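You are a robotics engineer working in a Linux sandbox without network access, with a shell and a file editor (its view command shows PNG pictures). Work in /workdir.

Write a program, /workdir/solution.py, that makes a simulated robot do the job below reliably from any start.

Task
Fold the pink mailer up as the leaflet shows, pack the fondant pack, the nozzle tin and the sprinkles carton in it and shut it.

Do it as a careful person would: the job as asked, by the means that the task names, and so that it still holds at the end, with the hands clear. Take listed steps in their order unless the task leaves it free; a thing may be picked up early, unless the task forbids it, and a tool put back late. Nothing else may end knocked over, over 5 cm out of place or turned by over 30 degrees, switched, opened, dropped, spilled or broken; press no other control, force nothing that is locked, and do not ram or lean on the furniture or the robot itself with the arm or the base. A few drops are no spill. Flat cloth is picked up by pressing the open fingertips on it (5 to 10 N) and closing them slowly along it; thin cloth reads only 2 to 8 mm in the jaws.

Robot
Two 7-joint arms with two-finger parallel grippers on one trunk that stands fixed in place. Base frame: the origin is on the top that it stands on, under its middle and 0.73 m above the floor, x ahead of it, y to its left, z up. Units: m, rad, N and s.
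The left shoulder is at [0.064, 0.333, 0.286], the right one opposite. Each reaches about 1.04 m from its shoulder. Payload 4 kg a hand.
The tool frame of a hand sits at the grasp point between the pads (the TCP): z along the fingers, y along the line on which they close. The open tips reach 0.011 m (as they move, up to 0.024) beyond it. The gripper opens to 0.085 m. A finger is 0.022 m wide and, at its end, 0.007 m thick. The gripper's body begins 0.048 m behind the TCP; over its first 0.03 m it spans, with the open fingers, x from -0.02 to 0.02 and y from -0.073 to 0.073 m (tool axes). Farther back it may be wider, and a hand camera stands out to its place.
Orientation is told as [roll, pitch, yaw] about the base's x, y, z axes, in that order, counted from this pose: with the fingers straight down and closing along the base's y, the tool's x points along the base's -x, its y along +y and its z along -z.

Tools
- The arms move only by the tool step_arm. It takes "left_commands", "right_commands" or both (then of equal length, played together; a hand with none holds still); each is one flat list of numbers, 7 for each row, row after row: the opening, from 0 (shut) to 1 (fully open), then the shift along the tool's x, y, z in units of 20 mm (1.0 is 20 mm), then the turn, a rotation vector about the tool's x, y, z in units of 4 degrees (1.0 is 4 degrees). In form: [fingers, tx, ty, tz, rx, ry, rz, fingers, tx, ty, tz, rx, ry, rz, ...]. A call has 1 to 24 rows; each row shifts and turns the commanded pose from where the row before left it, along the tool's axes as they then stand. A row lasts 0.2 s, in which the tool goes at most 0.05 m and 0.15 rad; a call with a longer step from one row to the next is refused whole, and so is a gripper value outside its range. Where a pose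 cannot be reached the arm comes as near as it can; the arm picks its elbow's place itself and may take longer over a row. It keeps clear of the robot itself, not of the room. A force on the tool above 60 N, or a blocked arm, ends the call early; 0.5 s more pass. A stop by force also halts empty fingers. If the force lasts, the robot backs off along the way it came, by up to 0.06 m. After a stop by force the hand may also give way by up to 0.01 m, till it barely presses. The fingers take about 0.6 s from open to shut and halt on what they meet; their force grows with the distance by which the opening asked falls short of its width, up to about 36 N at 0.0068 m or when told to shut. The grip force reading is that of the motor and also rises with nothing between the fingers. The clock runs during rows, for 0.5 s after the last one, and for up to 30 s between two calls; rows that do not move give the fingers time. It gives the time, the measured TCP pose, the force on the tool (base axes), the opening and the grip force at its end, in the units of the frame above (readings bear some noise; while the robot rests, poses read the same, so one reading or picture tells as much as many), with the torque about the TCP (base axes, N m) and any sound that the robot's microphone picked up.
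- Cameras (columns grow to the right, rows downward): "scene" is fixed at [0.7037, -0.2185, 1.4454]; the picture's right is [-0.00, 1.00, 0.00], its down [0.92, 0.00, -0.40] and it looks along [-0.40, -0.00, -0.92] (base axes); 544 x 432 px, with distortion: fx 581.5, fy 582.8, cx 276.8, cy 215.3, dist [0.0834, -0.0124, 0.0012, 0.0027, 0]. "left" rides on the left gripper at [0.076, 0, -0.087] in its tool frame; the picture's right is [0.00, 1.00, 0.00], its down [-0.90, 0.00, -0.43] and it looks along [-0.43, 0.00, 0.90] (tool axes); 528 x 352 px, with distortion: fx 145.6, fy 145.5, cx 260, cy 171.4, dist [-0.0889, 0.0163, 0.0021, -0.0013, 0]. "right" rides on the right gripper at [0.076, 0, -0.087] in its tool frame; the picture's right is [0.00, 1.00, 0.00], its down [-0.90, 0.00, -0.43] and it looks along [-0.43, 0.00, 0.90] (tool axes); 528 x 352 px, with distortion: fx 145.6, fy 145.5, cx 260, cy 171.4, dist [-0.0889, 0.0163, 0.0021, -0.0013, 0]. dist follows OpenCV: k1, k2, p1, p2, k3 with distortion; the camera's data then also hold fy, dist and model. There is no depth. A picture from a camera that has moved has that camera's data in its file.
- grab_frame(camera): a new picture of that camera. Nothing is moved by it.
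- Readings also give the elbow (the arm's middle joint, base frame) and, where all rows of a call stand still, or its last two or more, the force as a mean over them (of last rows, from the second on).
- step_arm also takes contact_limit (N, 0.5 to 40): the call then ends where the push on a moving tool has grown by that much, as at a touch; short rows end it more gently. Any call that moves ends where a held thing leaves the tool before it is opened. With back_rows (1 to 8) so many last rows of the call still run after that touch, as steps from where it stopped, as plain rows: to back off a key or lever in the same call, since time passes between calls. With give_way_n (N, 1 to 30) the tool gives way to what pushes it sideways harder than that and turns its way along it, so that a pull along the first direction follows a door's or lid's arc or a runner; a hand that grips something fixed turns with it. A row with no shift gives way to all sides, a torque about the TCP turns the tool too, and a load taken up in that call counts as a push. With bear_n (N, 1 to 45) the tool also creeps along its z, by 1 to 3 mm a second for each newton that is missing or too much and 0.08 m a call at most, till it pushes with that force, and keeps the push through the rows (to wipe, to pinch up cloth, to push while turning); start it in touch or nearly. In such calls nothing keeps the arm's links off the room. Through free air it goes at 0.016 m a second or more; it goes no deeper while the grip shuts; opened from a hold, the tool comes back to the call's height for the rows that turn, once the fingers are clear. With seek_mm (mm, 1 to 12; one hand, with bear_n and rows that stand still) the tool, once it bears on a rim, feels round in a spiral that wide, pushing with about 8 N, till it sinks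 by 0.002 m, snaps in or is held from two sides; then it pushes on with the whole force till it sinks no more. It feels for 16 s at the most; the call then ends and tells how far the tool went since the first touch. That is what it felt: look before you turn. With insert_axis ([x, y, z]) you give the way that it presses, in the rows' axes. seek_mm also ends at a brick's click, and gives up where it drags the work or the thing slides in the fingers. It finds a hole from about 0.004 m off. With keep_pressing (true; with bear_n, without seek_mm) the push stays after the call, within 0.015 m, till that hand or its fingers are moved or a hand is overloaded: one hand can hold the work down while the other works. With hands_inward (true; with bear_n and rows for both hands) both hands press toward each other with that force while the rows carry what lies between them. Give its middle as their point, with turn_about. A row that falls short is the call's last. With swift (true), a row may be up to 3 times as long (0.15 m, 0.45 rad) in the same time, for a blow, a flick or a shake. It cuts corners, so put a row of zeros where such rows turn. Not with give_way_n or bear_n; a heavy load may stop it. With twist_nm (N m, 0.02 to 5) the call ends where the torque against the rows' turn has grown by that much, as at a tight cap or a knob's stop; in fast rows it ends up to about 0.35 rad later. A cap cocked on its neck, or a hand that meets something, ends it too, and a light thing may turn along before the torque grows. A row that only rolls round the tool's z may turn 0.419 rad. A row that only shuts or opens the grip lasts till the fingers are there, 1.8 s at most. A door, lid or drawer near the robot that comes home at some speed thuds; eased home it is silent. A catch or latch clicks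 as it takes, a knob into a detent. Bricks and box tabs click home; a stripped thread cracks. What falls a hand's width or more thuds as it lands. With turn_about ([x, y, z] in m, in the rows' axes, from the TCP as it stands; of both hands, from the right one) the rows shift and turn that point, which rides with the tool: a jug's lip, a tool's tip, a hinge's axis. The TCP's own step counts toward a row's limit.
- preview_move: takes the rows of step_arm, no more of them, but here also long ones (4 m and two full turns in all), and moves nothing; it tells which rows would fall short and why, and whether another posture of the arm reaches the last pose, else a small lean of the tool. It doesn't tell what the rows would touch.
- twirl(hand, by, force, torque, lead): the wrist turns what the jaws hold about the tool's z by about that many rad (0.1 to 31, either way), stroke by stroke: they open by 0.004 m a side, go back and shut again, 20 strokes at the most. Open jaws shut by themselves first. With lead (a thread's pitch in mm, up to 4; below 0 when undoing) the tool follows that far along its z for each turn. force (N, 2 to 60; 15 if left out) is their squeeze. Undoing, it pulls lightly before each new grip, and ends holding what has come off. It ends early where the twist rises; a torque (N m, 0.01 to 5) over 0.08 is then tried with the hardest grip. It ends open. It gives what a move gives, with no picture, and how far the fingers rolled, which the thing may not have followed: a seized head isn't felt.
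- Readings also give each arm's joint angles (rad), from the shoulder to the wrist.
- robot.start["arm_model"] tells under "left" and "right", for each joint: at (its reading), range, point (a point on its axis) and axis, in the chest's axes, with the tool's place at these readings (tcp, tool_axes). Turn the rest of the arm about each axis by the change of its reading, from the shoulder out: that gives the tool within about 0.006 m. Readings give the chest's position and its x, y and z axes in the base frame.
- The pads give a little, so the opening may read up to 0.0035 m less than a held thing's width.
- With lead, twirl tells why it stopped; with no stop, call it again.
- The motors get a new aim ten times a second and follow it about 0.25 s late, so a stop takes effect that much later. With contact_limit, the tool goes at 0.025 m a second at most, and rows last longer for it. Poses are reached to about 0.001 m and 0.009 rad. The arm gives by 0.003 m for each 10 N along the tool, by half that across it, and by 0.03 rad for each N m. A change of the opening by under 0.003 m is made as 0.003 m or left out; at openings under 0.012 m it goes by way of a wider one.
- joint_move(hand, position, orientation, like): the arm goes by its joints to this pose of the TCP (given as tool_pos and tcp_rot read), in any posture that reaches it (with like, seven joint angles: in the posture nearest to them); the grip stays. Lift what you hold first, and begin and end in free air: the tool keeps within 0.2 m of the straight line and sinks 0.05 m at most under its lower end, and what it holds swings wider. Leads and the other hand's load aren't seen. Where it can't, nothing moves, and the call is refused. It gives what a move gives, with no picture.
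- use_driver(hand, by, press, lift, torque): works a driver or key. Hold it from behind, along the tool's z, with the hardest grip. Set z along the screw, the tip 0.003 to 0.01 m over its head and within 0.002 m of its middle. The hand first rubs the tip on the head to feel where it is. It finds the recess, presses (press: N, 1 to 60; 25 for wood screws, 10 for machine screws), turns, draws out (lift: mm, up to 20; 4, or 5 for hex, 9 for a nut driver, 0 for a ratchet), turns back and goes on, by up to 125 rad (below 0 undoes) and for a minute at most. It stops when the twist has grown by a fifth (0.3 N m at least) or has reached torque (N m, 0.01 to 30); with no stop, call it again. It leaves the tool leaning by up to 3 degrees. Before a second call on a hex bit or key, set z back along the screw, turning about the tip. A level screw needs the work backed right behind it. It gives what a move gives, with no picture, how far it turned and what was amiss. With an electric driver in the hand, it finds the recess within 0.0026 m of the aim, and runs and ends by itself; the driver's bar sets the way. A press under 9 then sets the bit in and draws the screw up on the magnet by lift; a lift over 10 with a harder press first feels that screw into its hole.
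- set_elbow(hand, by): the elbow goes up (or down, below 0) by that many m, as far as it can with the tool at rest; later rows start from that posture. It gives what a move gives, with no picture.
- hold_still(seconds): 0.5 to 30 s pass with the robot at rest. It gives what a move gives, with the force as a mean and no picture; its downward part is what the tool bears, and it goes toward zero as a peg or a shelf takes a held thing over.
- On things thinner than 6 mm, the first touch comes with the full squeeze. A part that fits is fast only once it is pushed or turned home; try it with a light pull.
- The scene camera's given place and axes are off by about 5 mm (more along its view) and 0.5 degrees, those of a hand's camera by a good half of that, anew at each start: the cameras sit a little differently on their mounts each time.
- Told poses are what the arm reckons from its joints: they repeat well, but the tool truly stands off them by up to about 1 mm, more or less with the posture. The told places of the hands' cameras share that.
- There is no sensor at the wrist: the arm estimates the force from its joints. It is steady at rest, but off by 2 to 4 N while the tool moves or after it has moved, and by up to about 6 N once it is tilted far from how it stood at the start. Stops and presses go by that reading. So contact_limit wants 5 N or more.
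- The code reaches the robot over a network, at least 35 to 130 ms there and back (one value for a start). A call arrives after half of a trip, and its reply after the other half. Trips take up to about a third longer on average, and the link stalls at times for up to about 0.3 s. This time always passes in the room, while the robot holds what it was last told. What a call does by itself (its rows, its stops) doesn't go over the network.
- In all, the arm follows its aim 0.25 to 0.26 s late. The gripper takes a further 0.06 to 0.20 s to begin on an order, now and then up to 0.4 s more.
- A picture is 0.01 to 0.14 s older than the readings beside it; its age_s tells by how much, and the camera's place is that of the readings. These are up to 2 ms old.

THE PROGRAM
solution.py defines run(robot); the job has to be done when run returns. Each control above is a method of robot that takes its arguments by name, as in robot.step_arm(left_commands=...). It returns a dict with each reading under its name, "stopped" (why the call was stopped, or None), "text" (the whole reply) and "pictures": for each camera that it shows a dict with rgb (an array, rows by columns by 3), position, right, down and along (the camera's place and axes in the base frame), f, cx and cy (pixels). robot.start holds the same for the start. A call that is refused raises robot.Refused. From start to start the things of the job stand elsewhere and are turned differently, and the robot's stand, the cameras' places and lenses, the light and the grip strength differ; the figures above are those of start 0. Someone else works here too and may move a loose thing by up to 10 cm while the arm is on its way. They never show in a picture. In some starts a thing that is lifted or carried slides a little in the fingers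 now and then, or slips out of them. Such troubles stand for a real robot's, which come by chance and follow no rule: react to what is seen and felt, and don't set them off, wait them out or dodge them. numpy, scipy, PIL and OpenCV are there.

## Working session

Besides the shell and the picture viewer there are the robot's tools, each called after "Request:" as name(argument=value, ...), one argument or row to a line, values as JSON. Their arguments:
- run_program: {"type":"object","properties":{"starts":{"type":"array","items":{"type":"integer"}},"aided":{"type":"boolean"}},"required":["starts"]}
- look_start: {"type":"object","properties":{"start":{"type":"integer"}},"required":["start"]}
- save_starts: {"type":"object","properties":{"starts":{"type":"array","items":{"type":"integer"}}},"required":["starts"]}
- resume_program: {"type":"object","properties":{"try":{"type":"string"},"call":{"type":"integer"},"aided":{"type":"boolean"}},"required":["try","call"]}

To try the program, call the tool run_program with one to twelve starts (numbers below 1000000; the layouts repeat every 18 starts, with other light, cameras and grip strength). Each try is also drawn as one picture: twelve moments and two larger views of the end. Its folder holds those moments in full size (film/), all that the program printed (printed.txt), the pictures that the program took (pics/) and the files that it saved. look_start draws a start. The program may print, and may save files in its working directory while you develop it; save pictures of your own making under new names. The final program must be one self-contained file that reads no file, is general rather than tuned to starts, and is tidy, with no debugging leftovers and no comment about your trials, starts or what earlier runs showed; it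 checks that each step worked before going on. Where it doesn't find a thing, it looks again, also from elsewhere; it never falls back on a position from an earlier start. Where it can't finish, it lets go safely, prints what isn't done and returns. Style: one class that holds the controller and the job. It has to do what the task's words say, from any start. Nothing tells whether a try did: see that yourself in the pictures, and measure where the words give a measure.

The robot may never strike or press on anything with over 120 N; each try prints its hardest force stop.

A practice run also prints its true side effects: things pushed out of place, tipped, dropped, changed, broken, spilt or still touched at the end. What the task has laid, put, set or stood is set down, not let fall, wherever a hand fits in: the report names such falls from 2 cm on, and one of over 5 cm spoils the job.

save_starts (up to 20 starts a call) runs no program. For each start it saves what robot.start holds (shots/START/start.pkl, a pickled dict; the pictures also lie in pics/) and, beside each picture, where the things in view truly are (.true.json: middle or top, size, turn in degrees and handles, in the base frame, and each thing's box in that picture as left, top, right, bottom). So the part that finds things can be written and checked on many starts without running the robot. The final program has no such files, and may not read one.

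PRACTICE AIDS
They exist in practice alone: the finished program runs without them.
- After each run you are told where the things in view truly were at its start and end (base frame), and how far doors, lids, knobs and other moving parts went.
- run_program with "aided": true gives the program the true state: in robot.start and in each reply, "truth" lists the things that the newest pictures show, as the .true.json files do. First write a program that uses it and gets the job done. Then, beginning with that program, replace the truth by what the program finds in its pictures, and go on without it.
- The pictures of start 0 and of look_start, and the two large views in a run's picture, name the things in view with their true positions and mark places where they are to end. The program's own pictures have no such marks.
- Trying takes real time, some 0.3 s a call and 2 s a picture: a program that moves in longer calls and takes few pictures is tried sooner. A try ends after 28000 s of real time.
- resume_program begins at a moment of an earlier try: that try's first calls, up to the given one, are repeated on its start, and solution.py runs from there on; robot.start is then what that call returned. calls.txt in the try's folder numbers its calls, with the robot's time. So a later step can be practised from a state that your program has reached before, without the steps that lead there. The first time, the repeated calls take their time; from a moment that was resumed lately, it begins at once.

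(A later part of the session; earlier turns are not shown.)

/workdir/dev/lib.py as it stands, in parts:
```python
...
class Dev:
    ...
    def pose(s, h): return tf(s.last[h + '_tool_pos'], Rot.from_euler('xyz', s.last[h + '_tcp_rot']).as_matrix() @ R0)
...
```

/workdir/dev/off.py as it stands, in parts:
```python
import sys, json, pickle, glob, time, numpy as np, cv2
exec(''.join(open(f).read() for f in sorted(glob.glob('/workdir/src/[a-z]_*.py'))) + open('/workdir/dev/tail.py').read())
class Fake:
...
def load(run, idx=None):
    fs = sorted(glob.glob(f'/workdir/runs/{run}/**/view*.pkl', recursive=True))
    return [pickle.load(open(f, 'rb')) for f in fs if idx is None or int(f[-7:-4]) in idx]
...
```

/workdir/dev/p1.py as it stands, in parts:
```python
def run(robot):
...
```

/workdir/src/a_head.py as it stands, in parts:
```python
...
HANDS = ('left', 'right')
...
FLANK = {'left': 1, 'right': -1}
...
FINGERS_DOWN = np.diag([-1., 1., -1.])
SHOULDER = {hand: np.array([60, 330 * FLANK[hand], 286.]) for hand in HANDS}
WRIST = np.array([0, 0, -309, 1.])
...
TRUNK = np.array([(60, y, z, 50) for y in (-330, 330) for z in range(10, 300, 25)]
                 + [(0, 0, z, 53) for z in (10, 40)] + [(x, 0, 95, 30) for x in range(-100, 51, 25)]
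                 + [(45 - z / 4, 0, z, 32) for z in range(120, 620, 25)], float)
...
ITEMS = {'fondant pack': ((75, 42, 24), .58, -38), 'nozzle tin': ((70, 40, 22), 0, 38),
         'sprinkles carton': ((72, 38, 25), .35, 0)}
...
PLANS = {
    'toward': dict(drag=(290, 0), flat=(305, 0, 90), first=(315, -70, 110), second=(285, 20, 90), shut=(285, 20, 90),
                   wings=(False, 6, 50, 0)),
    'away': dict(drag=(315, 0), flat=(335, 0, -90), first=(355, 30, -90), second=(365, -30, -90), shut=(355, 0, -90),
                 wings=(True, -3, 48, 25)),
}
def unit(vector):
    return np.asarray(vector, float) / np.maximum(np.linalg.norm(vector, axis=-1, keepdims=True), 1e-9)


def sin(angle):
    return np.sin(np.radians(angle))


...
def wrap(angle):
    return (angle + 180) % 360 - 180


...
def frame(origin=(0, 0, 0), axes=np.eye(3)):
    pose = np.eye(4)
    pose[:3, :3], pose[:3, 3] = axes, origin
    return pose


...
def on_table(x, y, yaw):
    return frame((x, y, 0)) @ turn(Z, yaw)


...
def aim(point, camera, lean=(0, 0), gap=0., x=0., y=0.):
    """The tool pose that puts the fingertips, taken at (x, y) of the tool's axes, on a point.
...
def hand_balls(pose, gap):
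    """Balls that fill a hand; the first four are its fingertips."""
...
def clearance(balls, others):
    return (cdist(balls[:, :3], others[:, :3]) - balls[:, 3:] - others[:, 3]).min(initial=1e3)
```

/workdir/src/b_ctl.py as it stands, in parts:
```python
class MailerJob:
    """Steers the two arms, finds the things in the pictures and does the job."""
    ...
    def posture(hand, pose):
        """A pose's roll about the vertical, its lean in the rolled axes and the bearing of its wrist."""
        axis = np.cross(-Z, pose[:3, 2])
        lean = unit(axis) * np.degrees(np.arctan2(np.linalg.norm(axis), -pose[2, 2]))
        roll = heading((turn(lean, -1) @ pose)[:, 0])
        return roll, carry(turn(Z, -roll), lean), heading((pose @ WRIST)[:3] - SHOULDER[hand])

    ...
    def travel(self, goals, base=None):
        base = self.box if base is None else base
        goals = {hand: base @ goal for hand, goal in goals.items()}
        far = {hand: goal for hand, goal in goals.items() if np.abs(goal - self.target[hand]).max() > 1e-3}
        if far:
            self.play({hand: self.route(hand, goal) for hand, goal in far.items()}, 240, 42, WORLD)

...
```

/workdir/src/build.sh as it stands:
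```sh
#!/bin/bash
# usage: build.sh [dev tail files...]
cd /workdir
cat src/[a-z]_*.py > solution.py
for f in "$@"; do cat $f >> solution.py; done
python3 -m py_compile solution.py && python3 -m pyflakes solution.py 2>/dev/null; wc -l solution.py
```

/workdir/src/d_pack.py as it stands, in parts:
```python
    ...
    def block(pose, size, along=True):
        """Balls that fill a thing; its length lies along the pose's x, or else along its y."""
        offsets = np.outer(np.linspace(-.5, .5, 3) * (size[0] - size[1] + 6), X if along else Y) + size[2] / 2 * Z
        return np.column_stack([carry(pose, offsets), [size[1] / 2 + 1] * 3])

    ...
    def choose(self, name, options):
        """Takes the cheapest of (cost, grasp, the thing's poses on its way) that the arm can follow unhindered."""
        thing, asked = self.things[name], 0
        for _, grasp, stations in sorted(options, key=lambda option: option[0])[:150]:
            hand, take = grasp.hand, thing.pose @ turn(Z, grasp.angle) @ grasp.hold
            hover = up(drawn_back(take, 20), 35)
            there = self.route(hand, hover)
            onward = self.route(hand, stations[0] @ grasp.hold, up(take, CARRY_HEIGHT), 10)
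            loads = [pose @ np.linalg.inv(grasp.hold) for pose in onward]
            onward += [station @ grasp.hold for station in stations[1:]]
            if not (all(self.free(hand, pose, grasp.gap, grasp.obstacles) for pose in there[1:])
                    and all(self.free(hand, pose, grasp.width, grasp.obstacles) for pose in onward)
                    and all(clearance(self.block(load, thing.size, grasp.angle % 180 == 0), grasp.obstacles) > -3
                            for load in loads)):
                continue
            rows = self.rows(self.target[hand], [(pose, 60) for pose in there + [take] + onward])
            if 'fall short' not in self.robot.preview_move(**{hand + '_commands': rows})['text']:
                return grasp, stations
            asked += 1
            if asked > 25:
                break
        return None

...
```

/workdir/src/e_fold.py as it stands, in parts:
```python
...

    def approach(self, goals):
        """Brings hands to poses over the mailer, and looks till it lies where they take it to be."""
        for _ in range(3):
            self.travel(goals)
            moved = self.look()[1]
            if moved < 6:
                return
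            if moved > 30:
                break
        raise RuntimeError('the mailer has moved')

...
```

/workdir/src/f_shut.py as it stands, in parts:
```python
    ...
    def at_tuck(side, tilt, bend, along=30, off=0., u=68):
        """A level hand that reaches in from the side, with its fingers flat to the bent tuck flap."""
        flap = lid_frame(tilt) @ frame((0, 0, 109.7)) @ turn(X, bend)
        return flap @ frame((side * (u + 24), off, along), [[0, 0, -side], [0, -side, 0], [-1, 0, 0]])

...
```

```bash
cd /workdir; src/build.sh; ls shots/0 shots/0/pics; python3 -c "
import json,pickle
t=json.load(open('shots/0/pics/000_scene.true.json'))
print(type(t)); 
for x in (t if isinstance(t,list) else t.get('things',t)): print(str(x)[:260])
s=pickle.load(open('shots/0/start.pkl','rb')); print([k for k in s]); print(s['arm_model'])
"; cat dev/st.py
```

```text
1320 solution.py
shots/0:
pics
start.pkl

shots/0/pics:
000_left.json
000_left.png
000_left.true.json
000_right.json
000_right.png
000_right.true.json
000_scene.json
000_scene.png
000_scene.true.json
<class 'dict'>
{'name': 'pink mailer', 'centre': [0.159, -0.081, 0.002], 'size': [0.206, 0.113, 0.003], 'yaw': 68.0, 'tilt': 0, 'foot_top_z': [0.0, 0.003], 'box': [287, 214, 356, 274]}
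{'name': 'fondant pack', 'centre': [0.109, -0.622, 0.012], 'size': [0.075, 0.042, 0.024], 'yaw': -168.0, 'tilt': 0, 'foot_top_z': [0.0, 0.024], 'box': [119, 211, 140, 242]}
{'name': 'pink mailer inside', 'top': [0.155, -0.08, 0.003], 'size': [0.162, 0.086], 'yaw': 68.0}
{'name': 'nozzle tin', 'centre': [0.305, 0.212, 0.011], 'size': [0.07, 0.04, 0.022], 'yaw': 64.0, 'tilt': 0, 'foot_top_z': [0.0, 0.022], 'box': [435, 286, 468, 312]}
{'name': 'pink mailer right front ear', 'centre': [0.284, 0.002, 0.002], 'handles': [[0.288, 0.022, 0.002]], 'moves': 'turns', 'axis': [0.93, -0.38, 0.0], 'pivot': [0.277, -0.021, 0.002], 'now': -0.0, 'shut_open': [90.0, 0.0], 'box': [353, 294, 360, 300]}
{'name': 'pink mailer front wall', 'centre': [0.238, -0.114, 0.002], 'moves': 'turns', 'axis': [-0.38, -0.93, 0.0], 'pivot': [0.211, -0.103, 0.002], 'now': 0.0, 'shut_open': [90.0, 0.0], 'box': [280, 251, 355, 299]}
{'name': 'pink mailer right outer wall', 'centre': [0.209, 0.041, 0.002], 'moves': 'turns', 'axis': [0.93, -0.38, 0.0], 'pivot': [0.198, 0.014, 0.002], 'now': -0.0, 'shut_open': [90.0, 0.0]}
{'name': 'pink mailer right wall top', 'centre': [0.221, 0.071, 0.002], 'moves': 'turns', 'axis': [0.93, -0.38, 0.0], 'pivot': [0.22, 0.068, 0.002], 'now': 0.0, 'shut_open': [90.0, 0.0]}
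{'name': 'pink mailer right inner wall', 'centre': [0.233, 0.101, 0.002], 'handles': [[0.241, 0.12, 0.002]], 'moves': 'turns', 'axis': [0.93, -0.38, 0.0], 'pivot': [0.223, 0.074, 0.002], 'now': 0.0, 'shut_open': [90.0, 0.0], 'box': [391, 258, 420, 295]}
{'name': 'pink mailer left front ear', 'centre': [0.19, -0.229, 0.002], 'handles': [[0.179, -0.245, 0.002]], 'moves': 'turns', 'axis': [-0.93, 0.38, 0.0], 'pivot': [0.201, -0.206, 0.002], 'now': -0.0, 'shut_open': [90.0, 0.0], 'box': [265, 245, 288, 270]}
{'name': 'pink mailer right back ear', 'centre': [0.128, 0.066, 0.002], 'handles': [[0.139, 0.083, 0.002]], 'moves': 'turns', 'axis': [0.93, -0.38, 0.0], 'pivot': [0.117, 0.044, 0.002], 'now': 0.0, 'shut_open': [90.0, 0.0]}
{'name': 'pink mailer back wall', 'centre': [0.08, -0.049, 0.002], 'moves': 'turns', 'axis': [0.38, 0.93, 0.0], 'pivot': [0.107, -0.06, 0.002], 'now': -0.0, 'shut_open': [90.0, 0.0], 'box': [304, 197, 362, 232]}
{'name': 'pink mailer left outer wall', 'centre': [0.109, -0.204, 0.002], 'moves': 'turns', 'axis': [-0.93, 0.38, 0.0], 'pivot': [0.12, -0.177, 0.002], 'now': -0.0, 'shut_open': [90.0, 0.0], 'box': [267, 206, 303, 250]}
{'name': 'pink mailer left wall top', 'centre': [0.097, -0.234, 0.002], 'moves': 'turns', 'axis': [-0.93, 0.38, 0.0], 'pivot': [0.098, -0.231, 0.002], 'now': 0.0, 'shut_open': [90.0, 0.0], 'box': [266, 207, 283, 242]}
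['stopped', 'text', 'time', 'left_tool_pos', 'left_tcp_rot', 'left_ft_force', 'left_wrist_torque', 'left_opening', 'left_gripper_force', 'left_joint angles', 'left_elbow', 'right_tool_pos', 'right_tcp_rot', 'right_ft_force', 'right_wrist_torque', 'right_opening', 'right_gripper_force', 'right_joint angles', 'right_elbow', 'chest position', 'chest axes', 'pictures', 'arm_model']
{'left': {'at': [0.93235, 0.46129, 0.07662, 1.32854, -0.03526, 1.35246, 2.28586], 'range': [[-3.05433, 3.05433], [-2.19911, 2.19911], [-3.05433, 3.05433], [0.03491, 2.53073], [-3.05433, 3.05433], [-2.04204, 2.04204], [-3.05433, 3.05433]], 'point': [[0.06, 0.33, -0.1283], [0.0643, 0.3332, 0.0], [0.1252, 0.2618, 0.1884], [0.1762, 0.1825, 0.3766], [0.3047, 0.0247, 0.3314], [0.3724, -0.0536, 0.3085], [0.3723, -0.0538, 0.141]], 'axis': [[0.0, 0.0, -1.0], [0.803, 0.596, 0.0], [0.2653, -0.3574, 0.8955], [0.7597, 0.6493, 0.0341], [0.64, -0.7374, -0.216], [0.7552, 0.6555, -0.0003], [0.0001, -0.0007, -1.0]], 'slides': [False, False, False, False, False, False, False], 'tcp': [0.3723, -0.0539, -0.001], 'tool_axes': [[-1.0, 0.0002, -0.0001], [0.0002, 1.0, -0.0007], [0.0001, -0.0007, -1.0]]}, 'right': {'at': [-0.00035, 0.56322, 0.7107, 1.32436, -0.36216, 1.38387, -2.44172], 'range': [[-3.05433, 3.05433], [-2.19911, 2.19911], [-3.05433, 3.05433], [0.03491, 2.53073], [-3.05433, 3.05433], [-2.04204, 2.04204], [-3.05433, 3.05433]], 'point': [[0.06, -0.33, -0.1283], [0.06, -0.3354, 0.0], [0.1723, -0.3418, 0.1779], [0.2881, -0.337, 0.3536], [0.4483, -0.4641, 0.3126], [0.528, -0.531, 0.2929], [0.5281, -0.5308, 0.1255]], 'axis': [[0.0, 0.0, 1.0], [0.0003, 1.0, 0.0], [-0.5338, 0.0001, -0.8456], [0.5519, 0.7577, -0.3483], [-0.7516, 0.6329, 0.186], [0.6441, 0.7649, -0.0002], [0.0003, 0.0, 1.0]], 'slides': [False, False,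 False, False, False, False, False], 'tcp': [0.5281, -0.5308, -0.0166], 'tool_axes': [[-1.0, 0.0, 0.0003], [0.0, 1.0, 0.0], [-0.0003, 0.0, -1.0]]}}
def hand(d, k): return 'left' if k * d.B[1, 0] > 0 else 'right'
def out(k): return 90 - 90 * k
def up(T, z): return tf((0, 0, z / 1000)) @ T
def holder(k, u, lean=20): return aim((k * u, 62, 3), out(k), (k * lean, 0), gap=68, x=11)
def bear(d, h, T):
    d.play(**{h: up(T, -8)}, v=40); d.press(h, 28)
def flap(length, r, top):
    """(outward distance from the hinge, height) of the pushing edge of a finger that lifts a flat flap and folds it over."""
    lift = [((length - 7) * np.cos(rad(a)), length * np.sin(rad(a)) - a * .1) for a in (0, 4, 8, 14, 20, 26, 32, 38, 44)]
    return lift, [(length * .45, length * .75)] + [polar(0, r, a, 1.5) for a in np.linspace(80, top, 7)]
def front(d, k=1, top=148):
    H, P = hand(d, -k), hand(d, k)
    tip = lambda s, z, lean=0: aim((k * 25, -56.5 - s, z), out(k), (k * lean, 0), y=-7 * k)
    G = holder(-k, 5)
    d.grip(**{H: 68, P: 0})
    d.travel(**{H: up(G, 70), P: tip(65, 70)})
    d.play(**{H: up(G, 5), P: tip(65, 8)}); bear(d, H, G)
    lift, over = flap(57.5, 45, top)
    d.play(**{P: [tip(65, -2), tip(50.5, -2)]}, v=40); d.st('push')
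    d.play(**{P: [tip(*p) for p in lift]}); d.ang('44', P)
    d.play(**{P: [tip(*p, min(20, 7 * i)) for i, p in enumerate(over)]}); d.wait(3); d.st('top'); d.ang('top', P)
    d.play(**{P: [tip(*p, 20) for p in over[:0:-2]] + [tip(25, 80, 20)], H: [None] * 4 + [up(G, 80)]}); d.ang('rest', P)
def wall_pinch(k, u, gap=0): return aim((k * u, -56.5, 26), out(k), (k * 12, 0))
def place(d, k, goal):
    P = hand(d, k); G = wall_pinch(k, 35); d.grip(**{P: 44})
    d.travel(**{P: up(G, 45)}); d.play(**{P: G}); d.grip(**{P: 0}); d.st('pinch')
    d.B = goal; d.play(**{P: G}, v=80, w=20); d.grip(**{P: 40}); d.play(**{P: up(G, 50)})
def ear(d, k, top=152):
    P = hand(d, k)
    def tip(a, z=25, r=36):
        c, s = np.cos(rad(a)), np.sin(rad(a)); h = 11 * abs(s) + 7 * abs(c) + 1.5
        return aim((k * (100 + r * c + h * s), -61 + r * s - h * c, z), out(k))
    d.grip(**{P: 0}); d.travel(**{P: tip(-25, 80)})
    d.play(**{P: [tip(-25)] + [tip(a) for a in np.linspace(0, top, 9)]}); d.wait(3); d.ang('ear top', P)
    d.play(**{P: [tip(120), tip(85), tip(85, 80)]}); d.ang('ear rest', P)
def back_ear(d, k, top=152):
    P = hand(d, k)
    tip = lambda s, z: aim((k * (100 + s), 78, z), -90, (0, -8), y=7 * k)
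    lift, over = flap(50, 38, top)
    d.travel(**{P: tip(58, 80)}); d.play(**{P: tip(58, 8)})
    d.play(**{P: [tip(58, -1), tip(43, -1)]}, v=40); d.st('push')
    d.play(**{P: [tip(*p) for p in lift]}); d.ang('44', P)
    d.play(**{P: [tip(*p) for p in over]}); d.wait(3); d.ang('back ear top', P)
    d.play(**{P: [tip(*p) for p in over[:0:-2]] + [tip(20, 80)]}); d.ang('rest', P)
def ears(d, k):
    H = hand(d, -k); G = holder(-k, 45, 8)
    d.grip(**{H: 68}); d.travel(**{H: up(G, 70), hand(d, k): aim((k * 150, -80, 80), out(k))}); d.play(**{H: up(G, 5)}); bear(d, H, G)
    ear(d, k); back_ear(d, k); inner(d, k)
    d.play(**{H: up(G, 70)})
def raise_back(d, k, top=88):
    def grasp(k, a0, a):
        c, s = np.cos(rad(a0)), np.sin(rad(a0))
        return turn([1, 0, 0], a - a0, (0, .0565, .0015)) @ aim((k * 100, 56.5 + 27 * c - 26 * s, 1.5 + 27 * s + 26 * c - 7), -90, (0, -3))
    back = lambda T, z: T @ tf((0, 0, -z / 1000))
    A = np.linspace(0, top, 4); P, Q = hand(d, k), hand(d, -k)
    d.grip(**{P: 34, Q: 34}); d.travel(**{P: up(grasp(k, 0, 0), 60), Q: up(grasp(-k, A[1], A[1]), 60)})
    for i in range(3):
        G = grasp(k, A[i], A[i]); d.play(**{P: [up(G, 50), G]}); d.grip(**{P: 0})
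        if i: d.grip(**{Q: 34}); d.play(**{Q: back(d.here(Q), 60)})
        d.play(**{P: [up(grasp(k, A[i], a), -1) for a in np.linspace(A[i], A[i + 1], 5)[1:]]}, w=25); d.st('stroke'); d.ang('stroke', Q)
        k, P, Q = -k, Q, P
def inner(d, k):
    P = hand(d, k)
    tip = lambda u, z: aim((k * u, 5, z), -90, (-k * np.interp(u, (165, 200), (0, 6)), 0), y=k * 7)
    lift, over = flap(57, 45, 90)
    d.travel(**{P: tip(232, 80)}); d.play(**{P: tip(232, 8)})
    d.play(**{P: [tip(232, -1), tip(215, -1)]}, v=40); d.st('push')
    d.play(**{P: [tip(165 + s, z) for s, z in lift]}); d.ang('44', P)
    d.play(**{P: [tip(*p) for p in ((189, 46), (170, 46), (150, 40), (134, 28), (128, 14), (128, 6))]}, v=120); d.wait(3); d.st('inner'); d.ang('inner top', P)
    d.play(**{P: [tip(134, 30), tip(165, 80)]}); d.ang('inner rest', P)
def ready(d):
    B = d.B; d.B = np.eye(4)
    d.travel(left=aim((370, 170, 180), 90), right=aim((370, -170, 180), -90)); d.B = B
def drag(d, goal):
    for i in range(4):
        e = np.array(goal) - d.B[:2, 3]
        if np.linalg.norm(e) < .015: return
        h = 'left' if d.B[1, 3] < 0 else 'right'; k = 1 if hand(d, 1) == h else -1
        G = aim((0, -30 * np.sign(d.B[1, 0]), 3), out(k)); d.grip(**{h: 0})
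        d.travel(**{h: up(G, 60)}); d.play(**{h: up(G, 5)}); d.play(**{h: up(G, -5)}, v=40); d.st('press')
        d.play(world=True, v=100, **{h: tf((*(e * 1.15), 0)) @ d.cmd[h]}); d.st('dragged')
        d.play(**{h: d.shift(h, (0, 0, 90))}); d.locate(h); ready(d)
def lift_outer(d, k):
    P = hand(d, k)
    back = lambda u, z: aim((k * u, 8, z), -90, (k * 6, -9), y=k * 7)
    d.grip(**{P: 0}); d.travel(**{P: back(182, 90)}); d.play(**{P: back(182, 10)})
    d.play(**{P: [back(178, 2), back(162, 2)]}, v=50); d.st('push')
    d.play(**{P: [back(103 + 59 * np.cos(rad(a)), 2 + 62 * np.sin(rad(a)) - a * .1) for a in (5, 12, 20, 30, 40, 50)]}, v=120); d.wait(2); d.ang('50', P)
    d.play(**{P: [back(175, 45), back(175, 70)]}); d.ang('rest', P)
def push_outer(d, k):
    P = hand(d, k)
    back = lambda u, z: aim((k * u, 8, z), -90, (k * 8, -9), y=k * 7)
    d.play(**{P: [back(178, 6), back(158, 8), back(142, 20), back(125, 32), back(106, 38)]}, v=120); d.wait(2.5); d.st('outer'); d.ang('outer', P)
    d.play(**{P: [back(155, 36), back(160, 95)]}); d.ang('outer rest', P)
def seat(d, k):
    P = hand(d, k); d.clicks = 0
    pad = lambda u, z, gap, lean, v=8, fore=-9: (aim((k * u, v, z), -90, (k * lean, fore), gap=gap, y=-k * gap / 2), gap)
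    G = lambda z, b=0, u=100: turn([0, 1, 0], -k * b, (k * u / 1000, 0, (z + 42) / 1000)) @ aim((k * u, 30, z), -90, (0, -51))
    where = lambda: print('    tcp', np.round((np.linalg.inv(d.B) @ d.pose(P))[:3, 3] * 1000, 1), 'y', (np.linalg.inv(d.B) @ d.pose(P))[:3, 1])
    d.grip(**{P: 85}); d.play(**{P: [pad(156, 90, 85, 15), pad(156, 34, 85, 15)]})
    d.play(**{P: [pad(130, 42, 85, 15), pad(104.5, 53, 85, 15)]}, v=100); d.st('caught'); d.ang('caught', P)
    d.play(**{P: [pad(104.5, 53, 65, 15), pad(104.5, 53, 45, 15), pad(104.5, 42, 40, 8), pad(104.5, 36, 32, 0)]}, v=60); d.st('down'); d.ang('down', P)
    d.play(**{P: [pad(105, 38, 32, 0, 15, -25), pad(105, 42, 32, 0, 30, -51), pad(105, 42, 24, 0, 30, -51), (G(36, 4), 19), (G(30, 9), 19)]}, v=40); d.st('lean'); where(); d.ang('lean', P)
    z = 30
    for i in range(8):
        f = d.force(P)[2]
        if f > 34: break
        z -= min(7, (40 - f) / 2.2); d.play(**{P: G(z, 9)}, v=40); d.st(f'press {z:.0f}')
    where(); d.ang('pressed', P, OTHER[P])
    for b in range(12, 28, 3):
        z -= np.clip((40 - d.force(P)[2]) / 2.2, -2, 3)
        d.play(**{P: G(z, b)}, v=30, w=10); d.wait(.5); d.st(f'roll {b}'); where(); d.ang('roll', P, OTHER[P])
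        if d.clicks > 1: break
    d.play(**{P: [G(24, 12), G(45, 0), G(80, 0)]}, v=80); d.st('free'); d.ang('free', P, OTHER[P])
HINGE = np.array([0, 59.5, 59.2])
def lid(t): return tf((0, np.interp(t, (-3, 30), (.0595, .0552)), .0593)) @ turn([1, 0, 0], t)
WG = lambda k, a, t: lid(t) @ turn([0, 0, 1], -k * a, (k * .092, 0, 0)) @ aim((k * 124, 0, 66), out(k), (k * 6, 0))
back = lambda T, z: T @ tf((0, 0, -z / 1000))
def wings(d, top=94, tilt=50):
    both = lambda f: {hand(d, k): f(k) for k in (1, -1)}
    d.grip(left=36, right=36); d.travel(**both(lambda k: back(WG(k, 0, -3), 50))); d.play(**both(lambda k: WG(k, 0, -3)))
    d.grip(left=0, right=0); d.st('pinch'); d.ang('pinch', 'left')
    d.play(**both(lambda k: [WG(k, a, -3) for a in np.linspace(0, top, 9)[1:]])); d.st('folded'); d.ang('folded', 'scene', 'left')
    d.play(**both(lambda k: [WG(k, top, t) for t in np.linspace(-3, tilt, 7)[1:]]), w=25); d.st('tilted'); d.ang('tilted', 'left', 'right')
def flapframe(t, b): return lid(t) @ turn([1, 0, 0], b, (0, 0, .1097)) @ tf((0, 0, .1097))
def sideways(k, t, b, r=30, off=0, u=68):
    return flapframe(t, b) @ tf((k * (u + 24) / 1000, off / 1000, r / 1000), np.array([[0, 0, -k], [0, -k, 0], [-1, 0, 0.]]))
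def on_lid(t, off=0, s=75, u=0): return aim((lid(t) @ [u / 1000, (1.5 + off) / 1000, s / 1000, 1])[:3] * 1000, 90, x=-11, gap=70)
def qq(d, h): print('    q', h, np.round(d.last[h + '_joint angles'], 2), d.last.get(h + '_elbow'))
def lower(d, H='right', top=94, tilt=50):
    P = OTHER[H]; k = 1 if hand(d, 1) == H else -1
    on = lambda t, off=0: on_lid(t, off, u=-k * 25)
    d.grip(**{P: 40}); G = back(WG(-k, top, tilt), 70)
    d.play(**{P: [G, tf((-k * .04, 0, .03)) @ G, (aim((-k * 110, -10, 215), out(-k)), 70)]}); d.ang('one off', P)
    d.travel(**{P: up(on(tilt), 80)}); d.play(**{P: on(tilt, 10)}); d.play(**{P: on(tilt)}, v=50); qq(d, P); d.ang('on lid', P)
    d.grip(**{H: 40}); G = back(WG(k, top, tilt), 70)
    d.play(**{H: [G, tf((k * .06, 0, 0)) @ G, (sideways(k, 55, 0, u=145), 50)]}, w=42); qq(d, H); d.ang('beside', H)
    settle(d, H)
def settle(d, H):
    P = OTHER[H]; k = 1 if hand(d, 1) == H else -1
    on = lambda t, off=0: on_lid(t, off, u=-k * 25)
    d.play(**{P: [on(62), on(70), on(78)]}, v=80); d.wait(3); d.st('lower'); d.ang('lower', H)
    d.play(**{P: [on(t) for t in (68, 58, 50)]}, v=60); d.play(**{P: on(46, 15)}); d.ang('risen', H)
def close(d, H='right', t0=56):
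    P = OTHER[H]; k = 1 if hand(d, 1) == H else -1
    S = lambda *a, **kw: sideways(k, *a, **kw)
    stop = lambda off, z: aim((k * 30, 56.5 + off + (59 - z) * np.tan(rad(15)), z), 90, (0, -15), x=-11, gap=70)
    d.play(**{P: [stop(25, 110), stop(14, 44)]}); d.play(**{P: stop(0, 44)}, v=60); d.st('stop'); qq(d, P); d.ang('stop', H)
    d.play(**{H: S(t0, 0)}); d.grip(**{H: 0}); d.st('pinched'); d.ang('pinched', H)
    d.play(**{H: [S(t0, b) for b in np.linspace(0, 90, 8)]}); d.wait(3); d.st('creased'); qq(d, H); d.ang('creased', H)
    d.play(**{H: [S(t0, 70), S(t0, 50)]}); d.grip(**{H: 40}); d.ang('open', H); d.play(**{H: S(t0, 50, u=108)}); d.ang('off', H)
    face = lambda t, b, off=0, u=68: S(t, b, 18, 8.5 + off, u)
    d.play(**{H: [face(t0, 48, 16, 108), (face(t0, 48, 16, 108), 0)] + [face(t0, 48, 16, 108)] * 2 + [face(t0, 48, 16)]}); d.ang('outside', H)
    d.play(**{H: [face(t0, 56), face(t0, 68), face(t0, 82), face(t0, 98), face(t0, 116)]}, v=80); d.st('face'); d.ang('face', H)
    d.play(**{H: [face(60, 116), face(66, 114)]}, v=60); d.st('near'); d.ang('near', H)
    d.play(**{H: [face(71, 108), face(72, 98)]}, v=60); d.st('in'); qq(d, H); d.ang('in', H)
    d.play(**{H: [face(70, 90, 6), face(70, 90, 6, 150)]}); d.ang('let go', H)
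    top = lambda t, off=0: on_lid(t, off, 85)
    d.play(**{P: [stop(14, 44), stop(40, 125), top(62, 15)]}); d.ang('above', H)
    d.play(**{P: [top(70), top(80), top(91)]}, v=80); d.wait(4); d.st('shut'); d.ang('shut', H)
    d.play(**{P: top(84)}, v=15); d.play(**{P: d.shift(P, (0, 0, 100))}); d.wait(3); d.ang('end', P, H); d.wait(10); d.ang('later', P, H, 'scene')
```

View /workdir/start0/pics/000_scene.png

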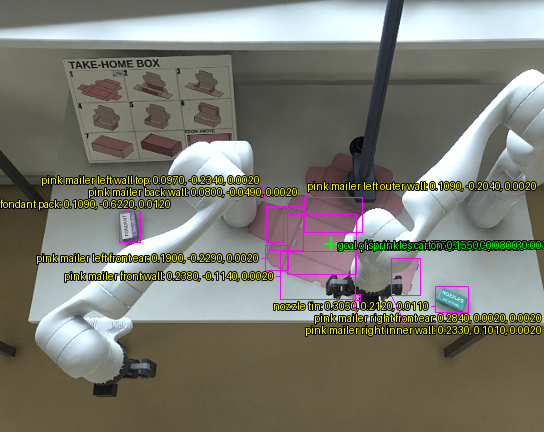

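```bash
cd /workdir; cat > dev/lay.py <<'E'
import json, glob, numpy as np
L={}
for n in range(18):
    T={}
    for f in glob.glob(f'/workdir/shots/{n}/pics/*.true.json'):
        t=json.load(open(f)); t=t if isinstance(t,list) else t.get('things',t)
        for x in t:
            if x['name'] in ('pink mailer','fondant pack','nozzle tin','sprinkles carton'): T[x['name']]=(round(1000*x['centre'][0]),round(1000*x['centre'][1]),x['yaw'])
    L[n]=T
if __name__=='__main__':
    for n,T in L.items(): print(n,[T.get(k) for k in ('pink mailer','fondant pack','nozzle tin','sprinkles carton')])
E
python3 dev/lay.py; ls runs | tail -8; ls runs/042_start0 | head -30; cat runs/042_start0/printed.txt | tail
```

```text
0 [(159, -81, 68.0), (109, -622, -168.0), (305, 212, 64.0), None]
1 [(180, -76, 121.0), (189, -457, -60.0), (237, 309, 133.0), (215, 180, 107.0)]
2 [(237, -83, 91.0), (224, -478, 23.0), (321, 142, -121.0), (111, 137, -138.0)]
3 [(179, -123, 102.0), (156, -602, 102.0), (275, 118, 114.0), (36, 175, 50.0)]
4 [(198, -139, 90.0), (220, -449, -144.0), (185, 181, -123.0), (206, 336, -178.0)]
5 [(169, 113, -80.0), (0, 550, -140.0), (107, -192, 125.0), (282, -186, 33.0)]
6 [(184, 91, -82.0), (296, 324, 84.0), (14, -106, -70.0), (142, -210, 62.0)]
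7 [(271, -71, 91.0), (239, -417, -7.0), (232, 281, 65.0), (3, 222, -18.0)]
8 [(166, -60, 81.0), (187, -383, 0.0), (157, 322, 93.0), (91, 226, 119.0)]
9 [(166, 118, -104.0), (42, 567, 30.0), (9, -92, -161.0), (372, -106, 168.0)]
10 [(195, 157, -79.0), (107, 545, -101.0), (130, -185, -176.0), (70, -95, 60.0)]
11 [(260, -159, 78.0), (279, -536, 56.0), (233, 140, -134.0), (56, 107, -152.0)]
12 [(223, -234, 77.0), (175, -571, 173.0), (267, 231, 113.0), (112, 65, -130.0)]
13 [(206, -144, 60.0), (231, -525, -44.0), (278, 151, -20.0), (98, 193, 162.0)]
14 [(242, -63, 74.0), (194, -414, 39.0), (212, 267, -98.0), (-2, 147, -27.0)]
15 [(172, -134, 80.0), (253, -387, -146.0), (128, 203, -65.0), (231, 184, 69.0)]
16 [(206, -105, 100.0), (231, -495, 49.0), (33, 204, -58.0), (288, 183, 27.0)]
17 [(253, -153, 80.0), (82, -568, -22.0), None, (89, 131, -6.0)]
041_start12
041_start6
041_start8
042_start0
042_start10
042_start13
042_start17
042_start5
calls.txt
film
film.png
pics
printed.txt
solution.py
view001.pkl
view002.pkl
view003.pkl
view004.pkl
view005.pkl
view006.pkl
view007.pkl
view008.pkl
view009.pkl
view010.pkl
view011.pkl
view012.pkl
survey t21 v12 at[159.9 -81.2  67.8] err[ 0.9 -0.2  0. ]
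   fondant pack [ 109. -622.   12.] -168.0 err [3.2 3.2 2.3] m0.25
   nozzle tin [305. 212.  11.] 64.0 err [-0.2  0.1  0.4] m0.06
   sprinkles carton [  6. 182.  13.] -155.0 err [ 0.9 -0.6  0.2] m0.02
700 [[1.84, -0.25, -2.76, 0.04, -0.11, -0.13, 0.04], [1.7, 1.04, 0.39, -0.04, 0.12, 0.04, -0.22], [-0.76, 1.07, 0.93, 0.02, -0.11, 0.11, -0.2]] 63.16828441619873
```

```bash
cd /workdir; cat > dev/kin.py <<'E'
"""Kinematic dry run: no physics, no pictures."""
import sys, glob, time, inspect, pickle, numpy as np
exec(''.join(open(f).read() for f in sorted(glob.glob('/workdir/src/[a-z]_*.py'))))
from lay import L
np.set_printoptions(precision=0, suppress=True, linewidth=220)
L[0]['sprinkles carton']=(6,182,-155); L[17].setdefault('nozzle tin',(250,150,30))
def elbow(h,P):
    S=SHOULDER[h]; W=(P@WRIST)[:3]; d=np.linalg.norm(W-S); a=(420**2-314**2+d*d)/(2*d); n=unit(W-S); r=np.sqrt(max(0,420**2-a*a)); e=unit(Z-n*n[2])
    return S+a*n+r*e, W, d
def q67(h,P):
    E,W,d=elbow(h,P); f=unit(W-E); z=P[:3,2]; q6=np.degrees(np.arccos(np.clip(f@z,-1,1)))
    ax=unit(np.cross(f,z)); ref=np.cross(ax,z)*-1
    return q6, -np.degrees(np.arctan2(np.cross(ref,P[:3,0])@z, ref@P[:3,0]))
class Fake:
    class Refused(Exception): pass
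    def __init__(s,B):
        s.B=B; s.P={h:aim((330,300*FLANK[h],200),90*FLANK[h]) for h in HANDS}; s.g=dict.fromkeys(HANDS,85.); s.t=0; s.calls=0; s.tw={h:q67(h,s.P[h])[1] for h in HANDS}; s.warn={}; s.job=None; s.start=s.reply(); s.log=[]
    def reply(s,text=''):
        r=dict(stopped=None,text=text,time=s.t)
        for h in HANDS:
            g=s.g[h]
            if g<1: g=s.width(h)
            r.update({h+'_tool_pos':s.P[h][:3,3]/1000,h+'_tcp_rot':Rotation.from_matrix(s.P[h][:3,:3]@FINGERS_DOWN).as_euler('xyz'),h+'_opening':g/1000,h+'_ft_force':[0,0,36],h+'_elbow':elbow(h,s.P[h])[0]/1000,h+'_joint angles':[0]*6+[-FLANK[h]*np.radians(s.tw[h])]})
        return r
    def width(s,h):
        for f in inspect.stack(0):
            if f.function=='pick_up': return f.frame.f_locals['grasp'].width
        return s.job.held[1].width if s.job and s.job.held else 3
    def where(s):
        st=[f for f in inspect.stack(0) if f.filename=='<string>' and f.function not in ('send','play','move','travel','lift','grip','attempt','step','run','<lambda>','rest','approach')]
        return '<'.join(f.function for f in st[:2])
    def w(s,kind,h,val,worst):
        k=(s.where(),kind,h); s.warn[k]=worst(s.warn.get(k,val),val)
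    def walk(s,kw):
        P=dict(s.P); rows={h:np.reshape(kw[h+'_commands'],(-1,7)) for h in HANDS if h+'_commands' in kw}
        for i in range(len(next(iter(rows.values())))):
            for h,r in rows.items(): P[h]=P[h]@frame(r[i,1:4]*20,Rotation.from_rotvec(np.radians(r[i,4:]*4)).as_matrix())
            yield dict(P),{h:r[i] for h,r in rows.items()}
    def preview_move(s,**kw):
        for P,rows in s.walk(kw):
            for h in rows:
                if not 245<elbow(h,P[h])[2]<725 or q67(h,P[h])[0]>116: return dict(text='would fall short')
        return dict(text='every row is in reach')
    def step_arm(s,**kw):
        s.calls+=1; s.t+=.7
        for P,rows in s.walk(kw):
            s.t+=.2; s.P=P
            for h,r in rows.items():
                assert np.linalg.norm(r[1:4])*20<=50 and np.radians(np.linalg.norm(r[4:])*4)<=.15 and 0<=r[0]<=1, r
                s.g[h]=r[0]*85; E,W,d=elbow(h,P[h]); q6,tw=q67(h,P[h]); s.tw[h]+=wrap(tw-s.tw[h]); b=hand_balls(P[h],s.g[h]); o=HANDS[h=='left']
                if d<250: s.w('near',h,d,min)
                if d>700: s.w('far',h,d,max)
                if q6>112: s.w('q6',h,q6,max)
                if abs(s.tw[h])>168: s.w('twist',h,abs(s.tw[h]),max)
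                z=(b[6:,2]-b[6:,3]).min()
                if z<0: s.w('table',h,z,min)
                c=clearance(b,hand_balls(P[o],s.g[o]))
                if c<4: s.w('hands',h,c,min)
                c=clearance(b,TRUNK)
                if c<3: s.w('trunk',h,c,min)
                arm=np.array([(*p,50) for p in np.linspace(E,W,8)]+[(*p,50) for p in np.linspace(W,W+200*P[h][:3,2],8)])
                Eo,Wo,_=elbow(o,P[o]); c=clearance(arm,np.array([(*p,50) for p in np.linspace(Eo,Wo,8)]+[(*p,50) for p in np.linspace(Wo,Wo+100*P[o][:3,2],4)]))
                if c<3: s.w('arms',h,c,min)
                if s.B:
                    A=np.vstack([arm,b,[(*p,50) for p in np.linspace(SHOULDER[h],E,8)]]); c=(np.hypot(np.maximum(467-A[:,0],0),np.maximum(np.abs(A[:,2]-382)-28,0))-A[:,3]).min()
                    if c<12: s.w('sill',h,c,min)
                j=s.job
                if j.things:
                    near=[(clearance(b,j.block(t.pose,t.size)),n) for n,t in j.things.items() if n not in j.packed and not any(f.frame.f_locals.get('name')==n for f in inspect.stack(0) if f.function in ('park','pack'))] if P[h][2,3]<130 else []
                    if near and min(near)[0]<3: s.w('item',h,min(near)[0],min)
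        return s.reply('click click')
    def hold_still(s,seconds): s.t+=seconds; return s.reply()
    def set_elbow(s,**k): return s.reply()
class Kin(MailerJob):
    def survey(s):
        T=s.T; s.belief.update(zip(('x','y','yaw'),map(float,T['pink mailer']))); s.plan=PLANS['toward' if sin(s.belief['yaw'])>0 else 'away']; s.room=450 if s.robot.B else 700
        for n in ITEMS: s.things[n]=SimpleNamespace(pose=on_table(*T[n]),size=ITEMS[n][0],misfit=0)
    def over_table(s,pts):
        p=np.array(pts); return ((p[:,0]>-60)&(p[:,1]>-450)&~((p[:,0]>390)&(p[:,1]>240))).all() if s.robot.B else (p[:,0]<355).all()
    def photo(s,*c): s.pics+=len(c); return []
    pics=0
    def look(s,cameras=HANDS,*a,**k): s.pics+=len(cameras); return [],0
    def gauge(s,name,*a): return s.belief[name]
    def find(s,*a): pass
    def fit_thing(s,name,*a): return s.things[name]
    def inside(s,name,hands=HANDS,*a,**k):
        s.travel({hands[0]:aim((ITEMS[name][2],20,110),-90,(0,-12),50)}); return True
    def pick_up(s,name,g):
        print(f'   pick {name[:3]} at {s.things[name].pose[:2,3]} {g.hand} angle {g.angle} lean {np.degrees(np.arcsin(-g.hold[0,2])):.0f} cost {g.cost:.0f} for {inspect.stack(0)[1].function}'); super().pick_up(name,g)
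def one(n):
    r=Fake(L[n]['pink mailer'][2]<0); j=Kin(r); r.job=j; j.T=L[n]; t=time.process_time(); j.run()
    print(n,f'sim {r.t:.0f}s calls {r.calls} pics {j.pics} cpu {time.process_time()-t:.0f}')
    for k,v in r.warn.items(): print('     ',*k,round(float(v)))
if __name__=='__main__':
    for n in map(int,sys.argv[1:]): one(n)
E
cd dev; nproc; time python3 kin.py 8 5
```

```text
2
   pick fon at [ 187. -383.] right angle 0 lean 24 cost 8 for pack
   pick noz at [157. 322.] left angle 270 lean 32 cost 52 for park
   pick noz at [290. 280.] left angle 0 lean 8 cost 0 for pack
Trouble while packing the sprinkles carton: there is no way to move the sprinkles carton.
The mailer is folded, packed and shut.
8 sim 451s calls 230 pics 80 cpu 11
      fold_back_ear<crease_side hands left 1
      fold_back_ear<crease_side hands right 1
      tuck_in twist right 207
   pick spr at [ 282. -186.] right angle 0 lean 8 cost 0 for parkTraceback (most recent call last):
  File "/workdir/dev/kin.py", line 95, in <module>
    for n in map(int,sys.argv[1:]): one(n)
                                    ~~~^^^
  File "/workdir/dev/kin.py", line 91, in one
    r=Fake(L[n]['pink mailer'][2]<0); j=Kin(r); r.job=j; j.T=L[n]; t=time.process_time(); j.run()
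                                                                                          ~~~~~^^
  File "<string>", line 1311, in run
  File "<string>", line 1282, in attempt
  File "<string>", line 1293, in step
  File "<string>", line 992, in fold_front
  File "<string>", line 956, in drag
  File "<string>", line 951, in drag_track
TypeError: can't multiply sequence by non-int of type 'numpy.bool'

real	0m14.662s
user	0m14.686s
sys	0m0.128s
```

```bash
cd /workdir; grep -n " q \|    q" runs/040*/printed.txt runs/039*/printed.txt | cut -c1-200; cat dev/e35.py | head -20; cat dev/e36.py | head -30
```

```text
runs/040_start8/printed.txt:7:    q left [ 0.54  0.74 -0.63  1.93  0.26  0.73  1.87] [0.3029, 0.1921, 0.6002]
runs/040_start8/printed.txt:12:    q right [-0.16  1.34  0.04  2.23 -1.4   1.54 -2.12] [0.463, -0.3999, 0.3839]
runs/040_start8/printed.txt:22:    q right [-0.12  1.38  0.08  2.17 -1.41  1.58 -2.56] [0.4689, -0.3858, 0.3671]
runs/039_start8/printed.txt:3:    q left [ 0.48  0.45 -0.6   2.05  0.37  0.74  1.82] [0.2221, 0.252, 0.6659]
runs/039_start8/printed.txt:5:    q right [-0.4   1.19  0.05  2.22 -1.15  1.51 -0.7 ] [0.4179, -0.486, 0.442]
runs/039_start8/printed.txt:14:    q left [ 0.55  0.73 -0.63  1.93  0.26  0.73  1.87] [0.3009, 0.1921, 0.6019]
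runs/039_start8/printed.txt:17:    q right [-0.15  1.35  0.06  2.22 -1.4   1.55 -2.26] [0.4649, -0.3962, 0.3781]
runs/039_start8/printed.txt:26:    q right [-0.12  1.38  0.07  2.18 -1.42  1.58 -2.54] [0.469, -0.3848, 0.3661]
def run(robot):
    d = Dev(robot); d.quiet = 'lbe lfe liw low rbe rfe riw row lwt rwt fw bw'.split()
    d.gap = dict(left=70, right=50)
    d.locate('right'); settle(d, 'right'); d.locate('right'); close(d)
def run(robot):
    d = Dev(robot); ready(d)
    def pv(h, Ts, tag):
        A = d.cmd[h]; rows = []
        for G in Ts:
            D = np.linalg.inv(A) @ G; A = G
            rows += [float(x) for x in (.7, *(D[:3, 3] / .02), *(Rot.from_matrix(D[:3, :3]).as_rotvec() / rad(4)))]
        t = time.time(); rep = robot.preview_move(**{h + '_commands': rows}); print(tag, {k: v for k, v in rep.items() if k not in ('truth', 'pictures')}, round(time.time() - t, 2))
    pv('left', d.swing('left', aim((250, 100, 100), 0)), 'free')
    pv('left', d.swing('left', aim((20, 20, 100), 0)), 'post')
    pv('left', d.swing('left', aim((100, 0, 100), 0)) + [aim((100, 0, 15), 0)], 'bracket')
    pv('left', d.swing('left', aim((150, 300, 100), 0)), 'base')
    pv('right', d.swing('right', aim((157, 322, 100), 0)), 'cross')
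    d.travel(left=aim((400, 100, 250), 0), right=aim((300, -120, 200), -20))
    for c in ('left', 'right', 'scene'): d.snap(c)
    d.travel(right=aim((230, -130, 60), -30, (20, -5)))
    d.snap('right')
```

```bash
cd /workdir/dev; cat > k2.py <<'E'
from kin import *
B=on_table(285,20,90)
for t,b in ((56,0),(56,90),(72,98),(66,114)):
    P=B@MailerJob.at_tuck(-1,t,b); print(t,b,np.array(q67('right',P)),elbow('right',P)[0])
for c in (0,45,90,-90):
    P=aim((330,-300,200),c); print(c,np.array(q67('right',P)),np.array(MailerJob.posture('right',P)[::2]))
E
python3 k2.py
```

```text
56 0 [ 87. -37.] [ 447. -399.  434.]
56 90 [  86. -123.] [ 462. -404.  383.]
72 98 [  86. -146.] [ 469. -405.  349.]
66 114 [  85. -154.] [ 467. -407.  355.]
0 [57. -6.] [0. 6.]
45 [57. 39.] [45.  6.]
90 [57. 84.] [90.  6.]
-90 [ 57. -96.] [-90.   6.]
```

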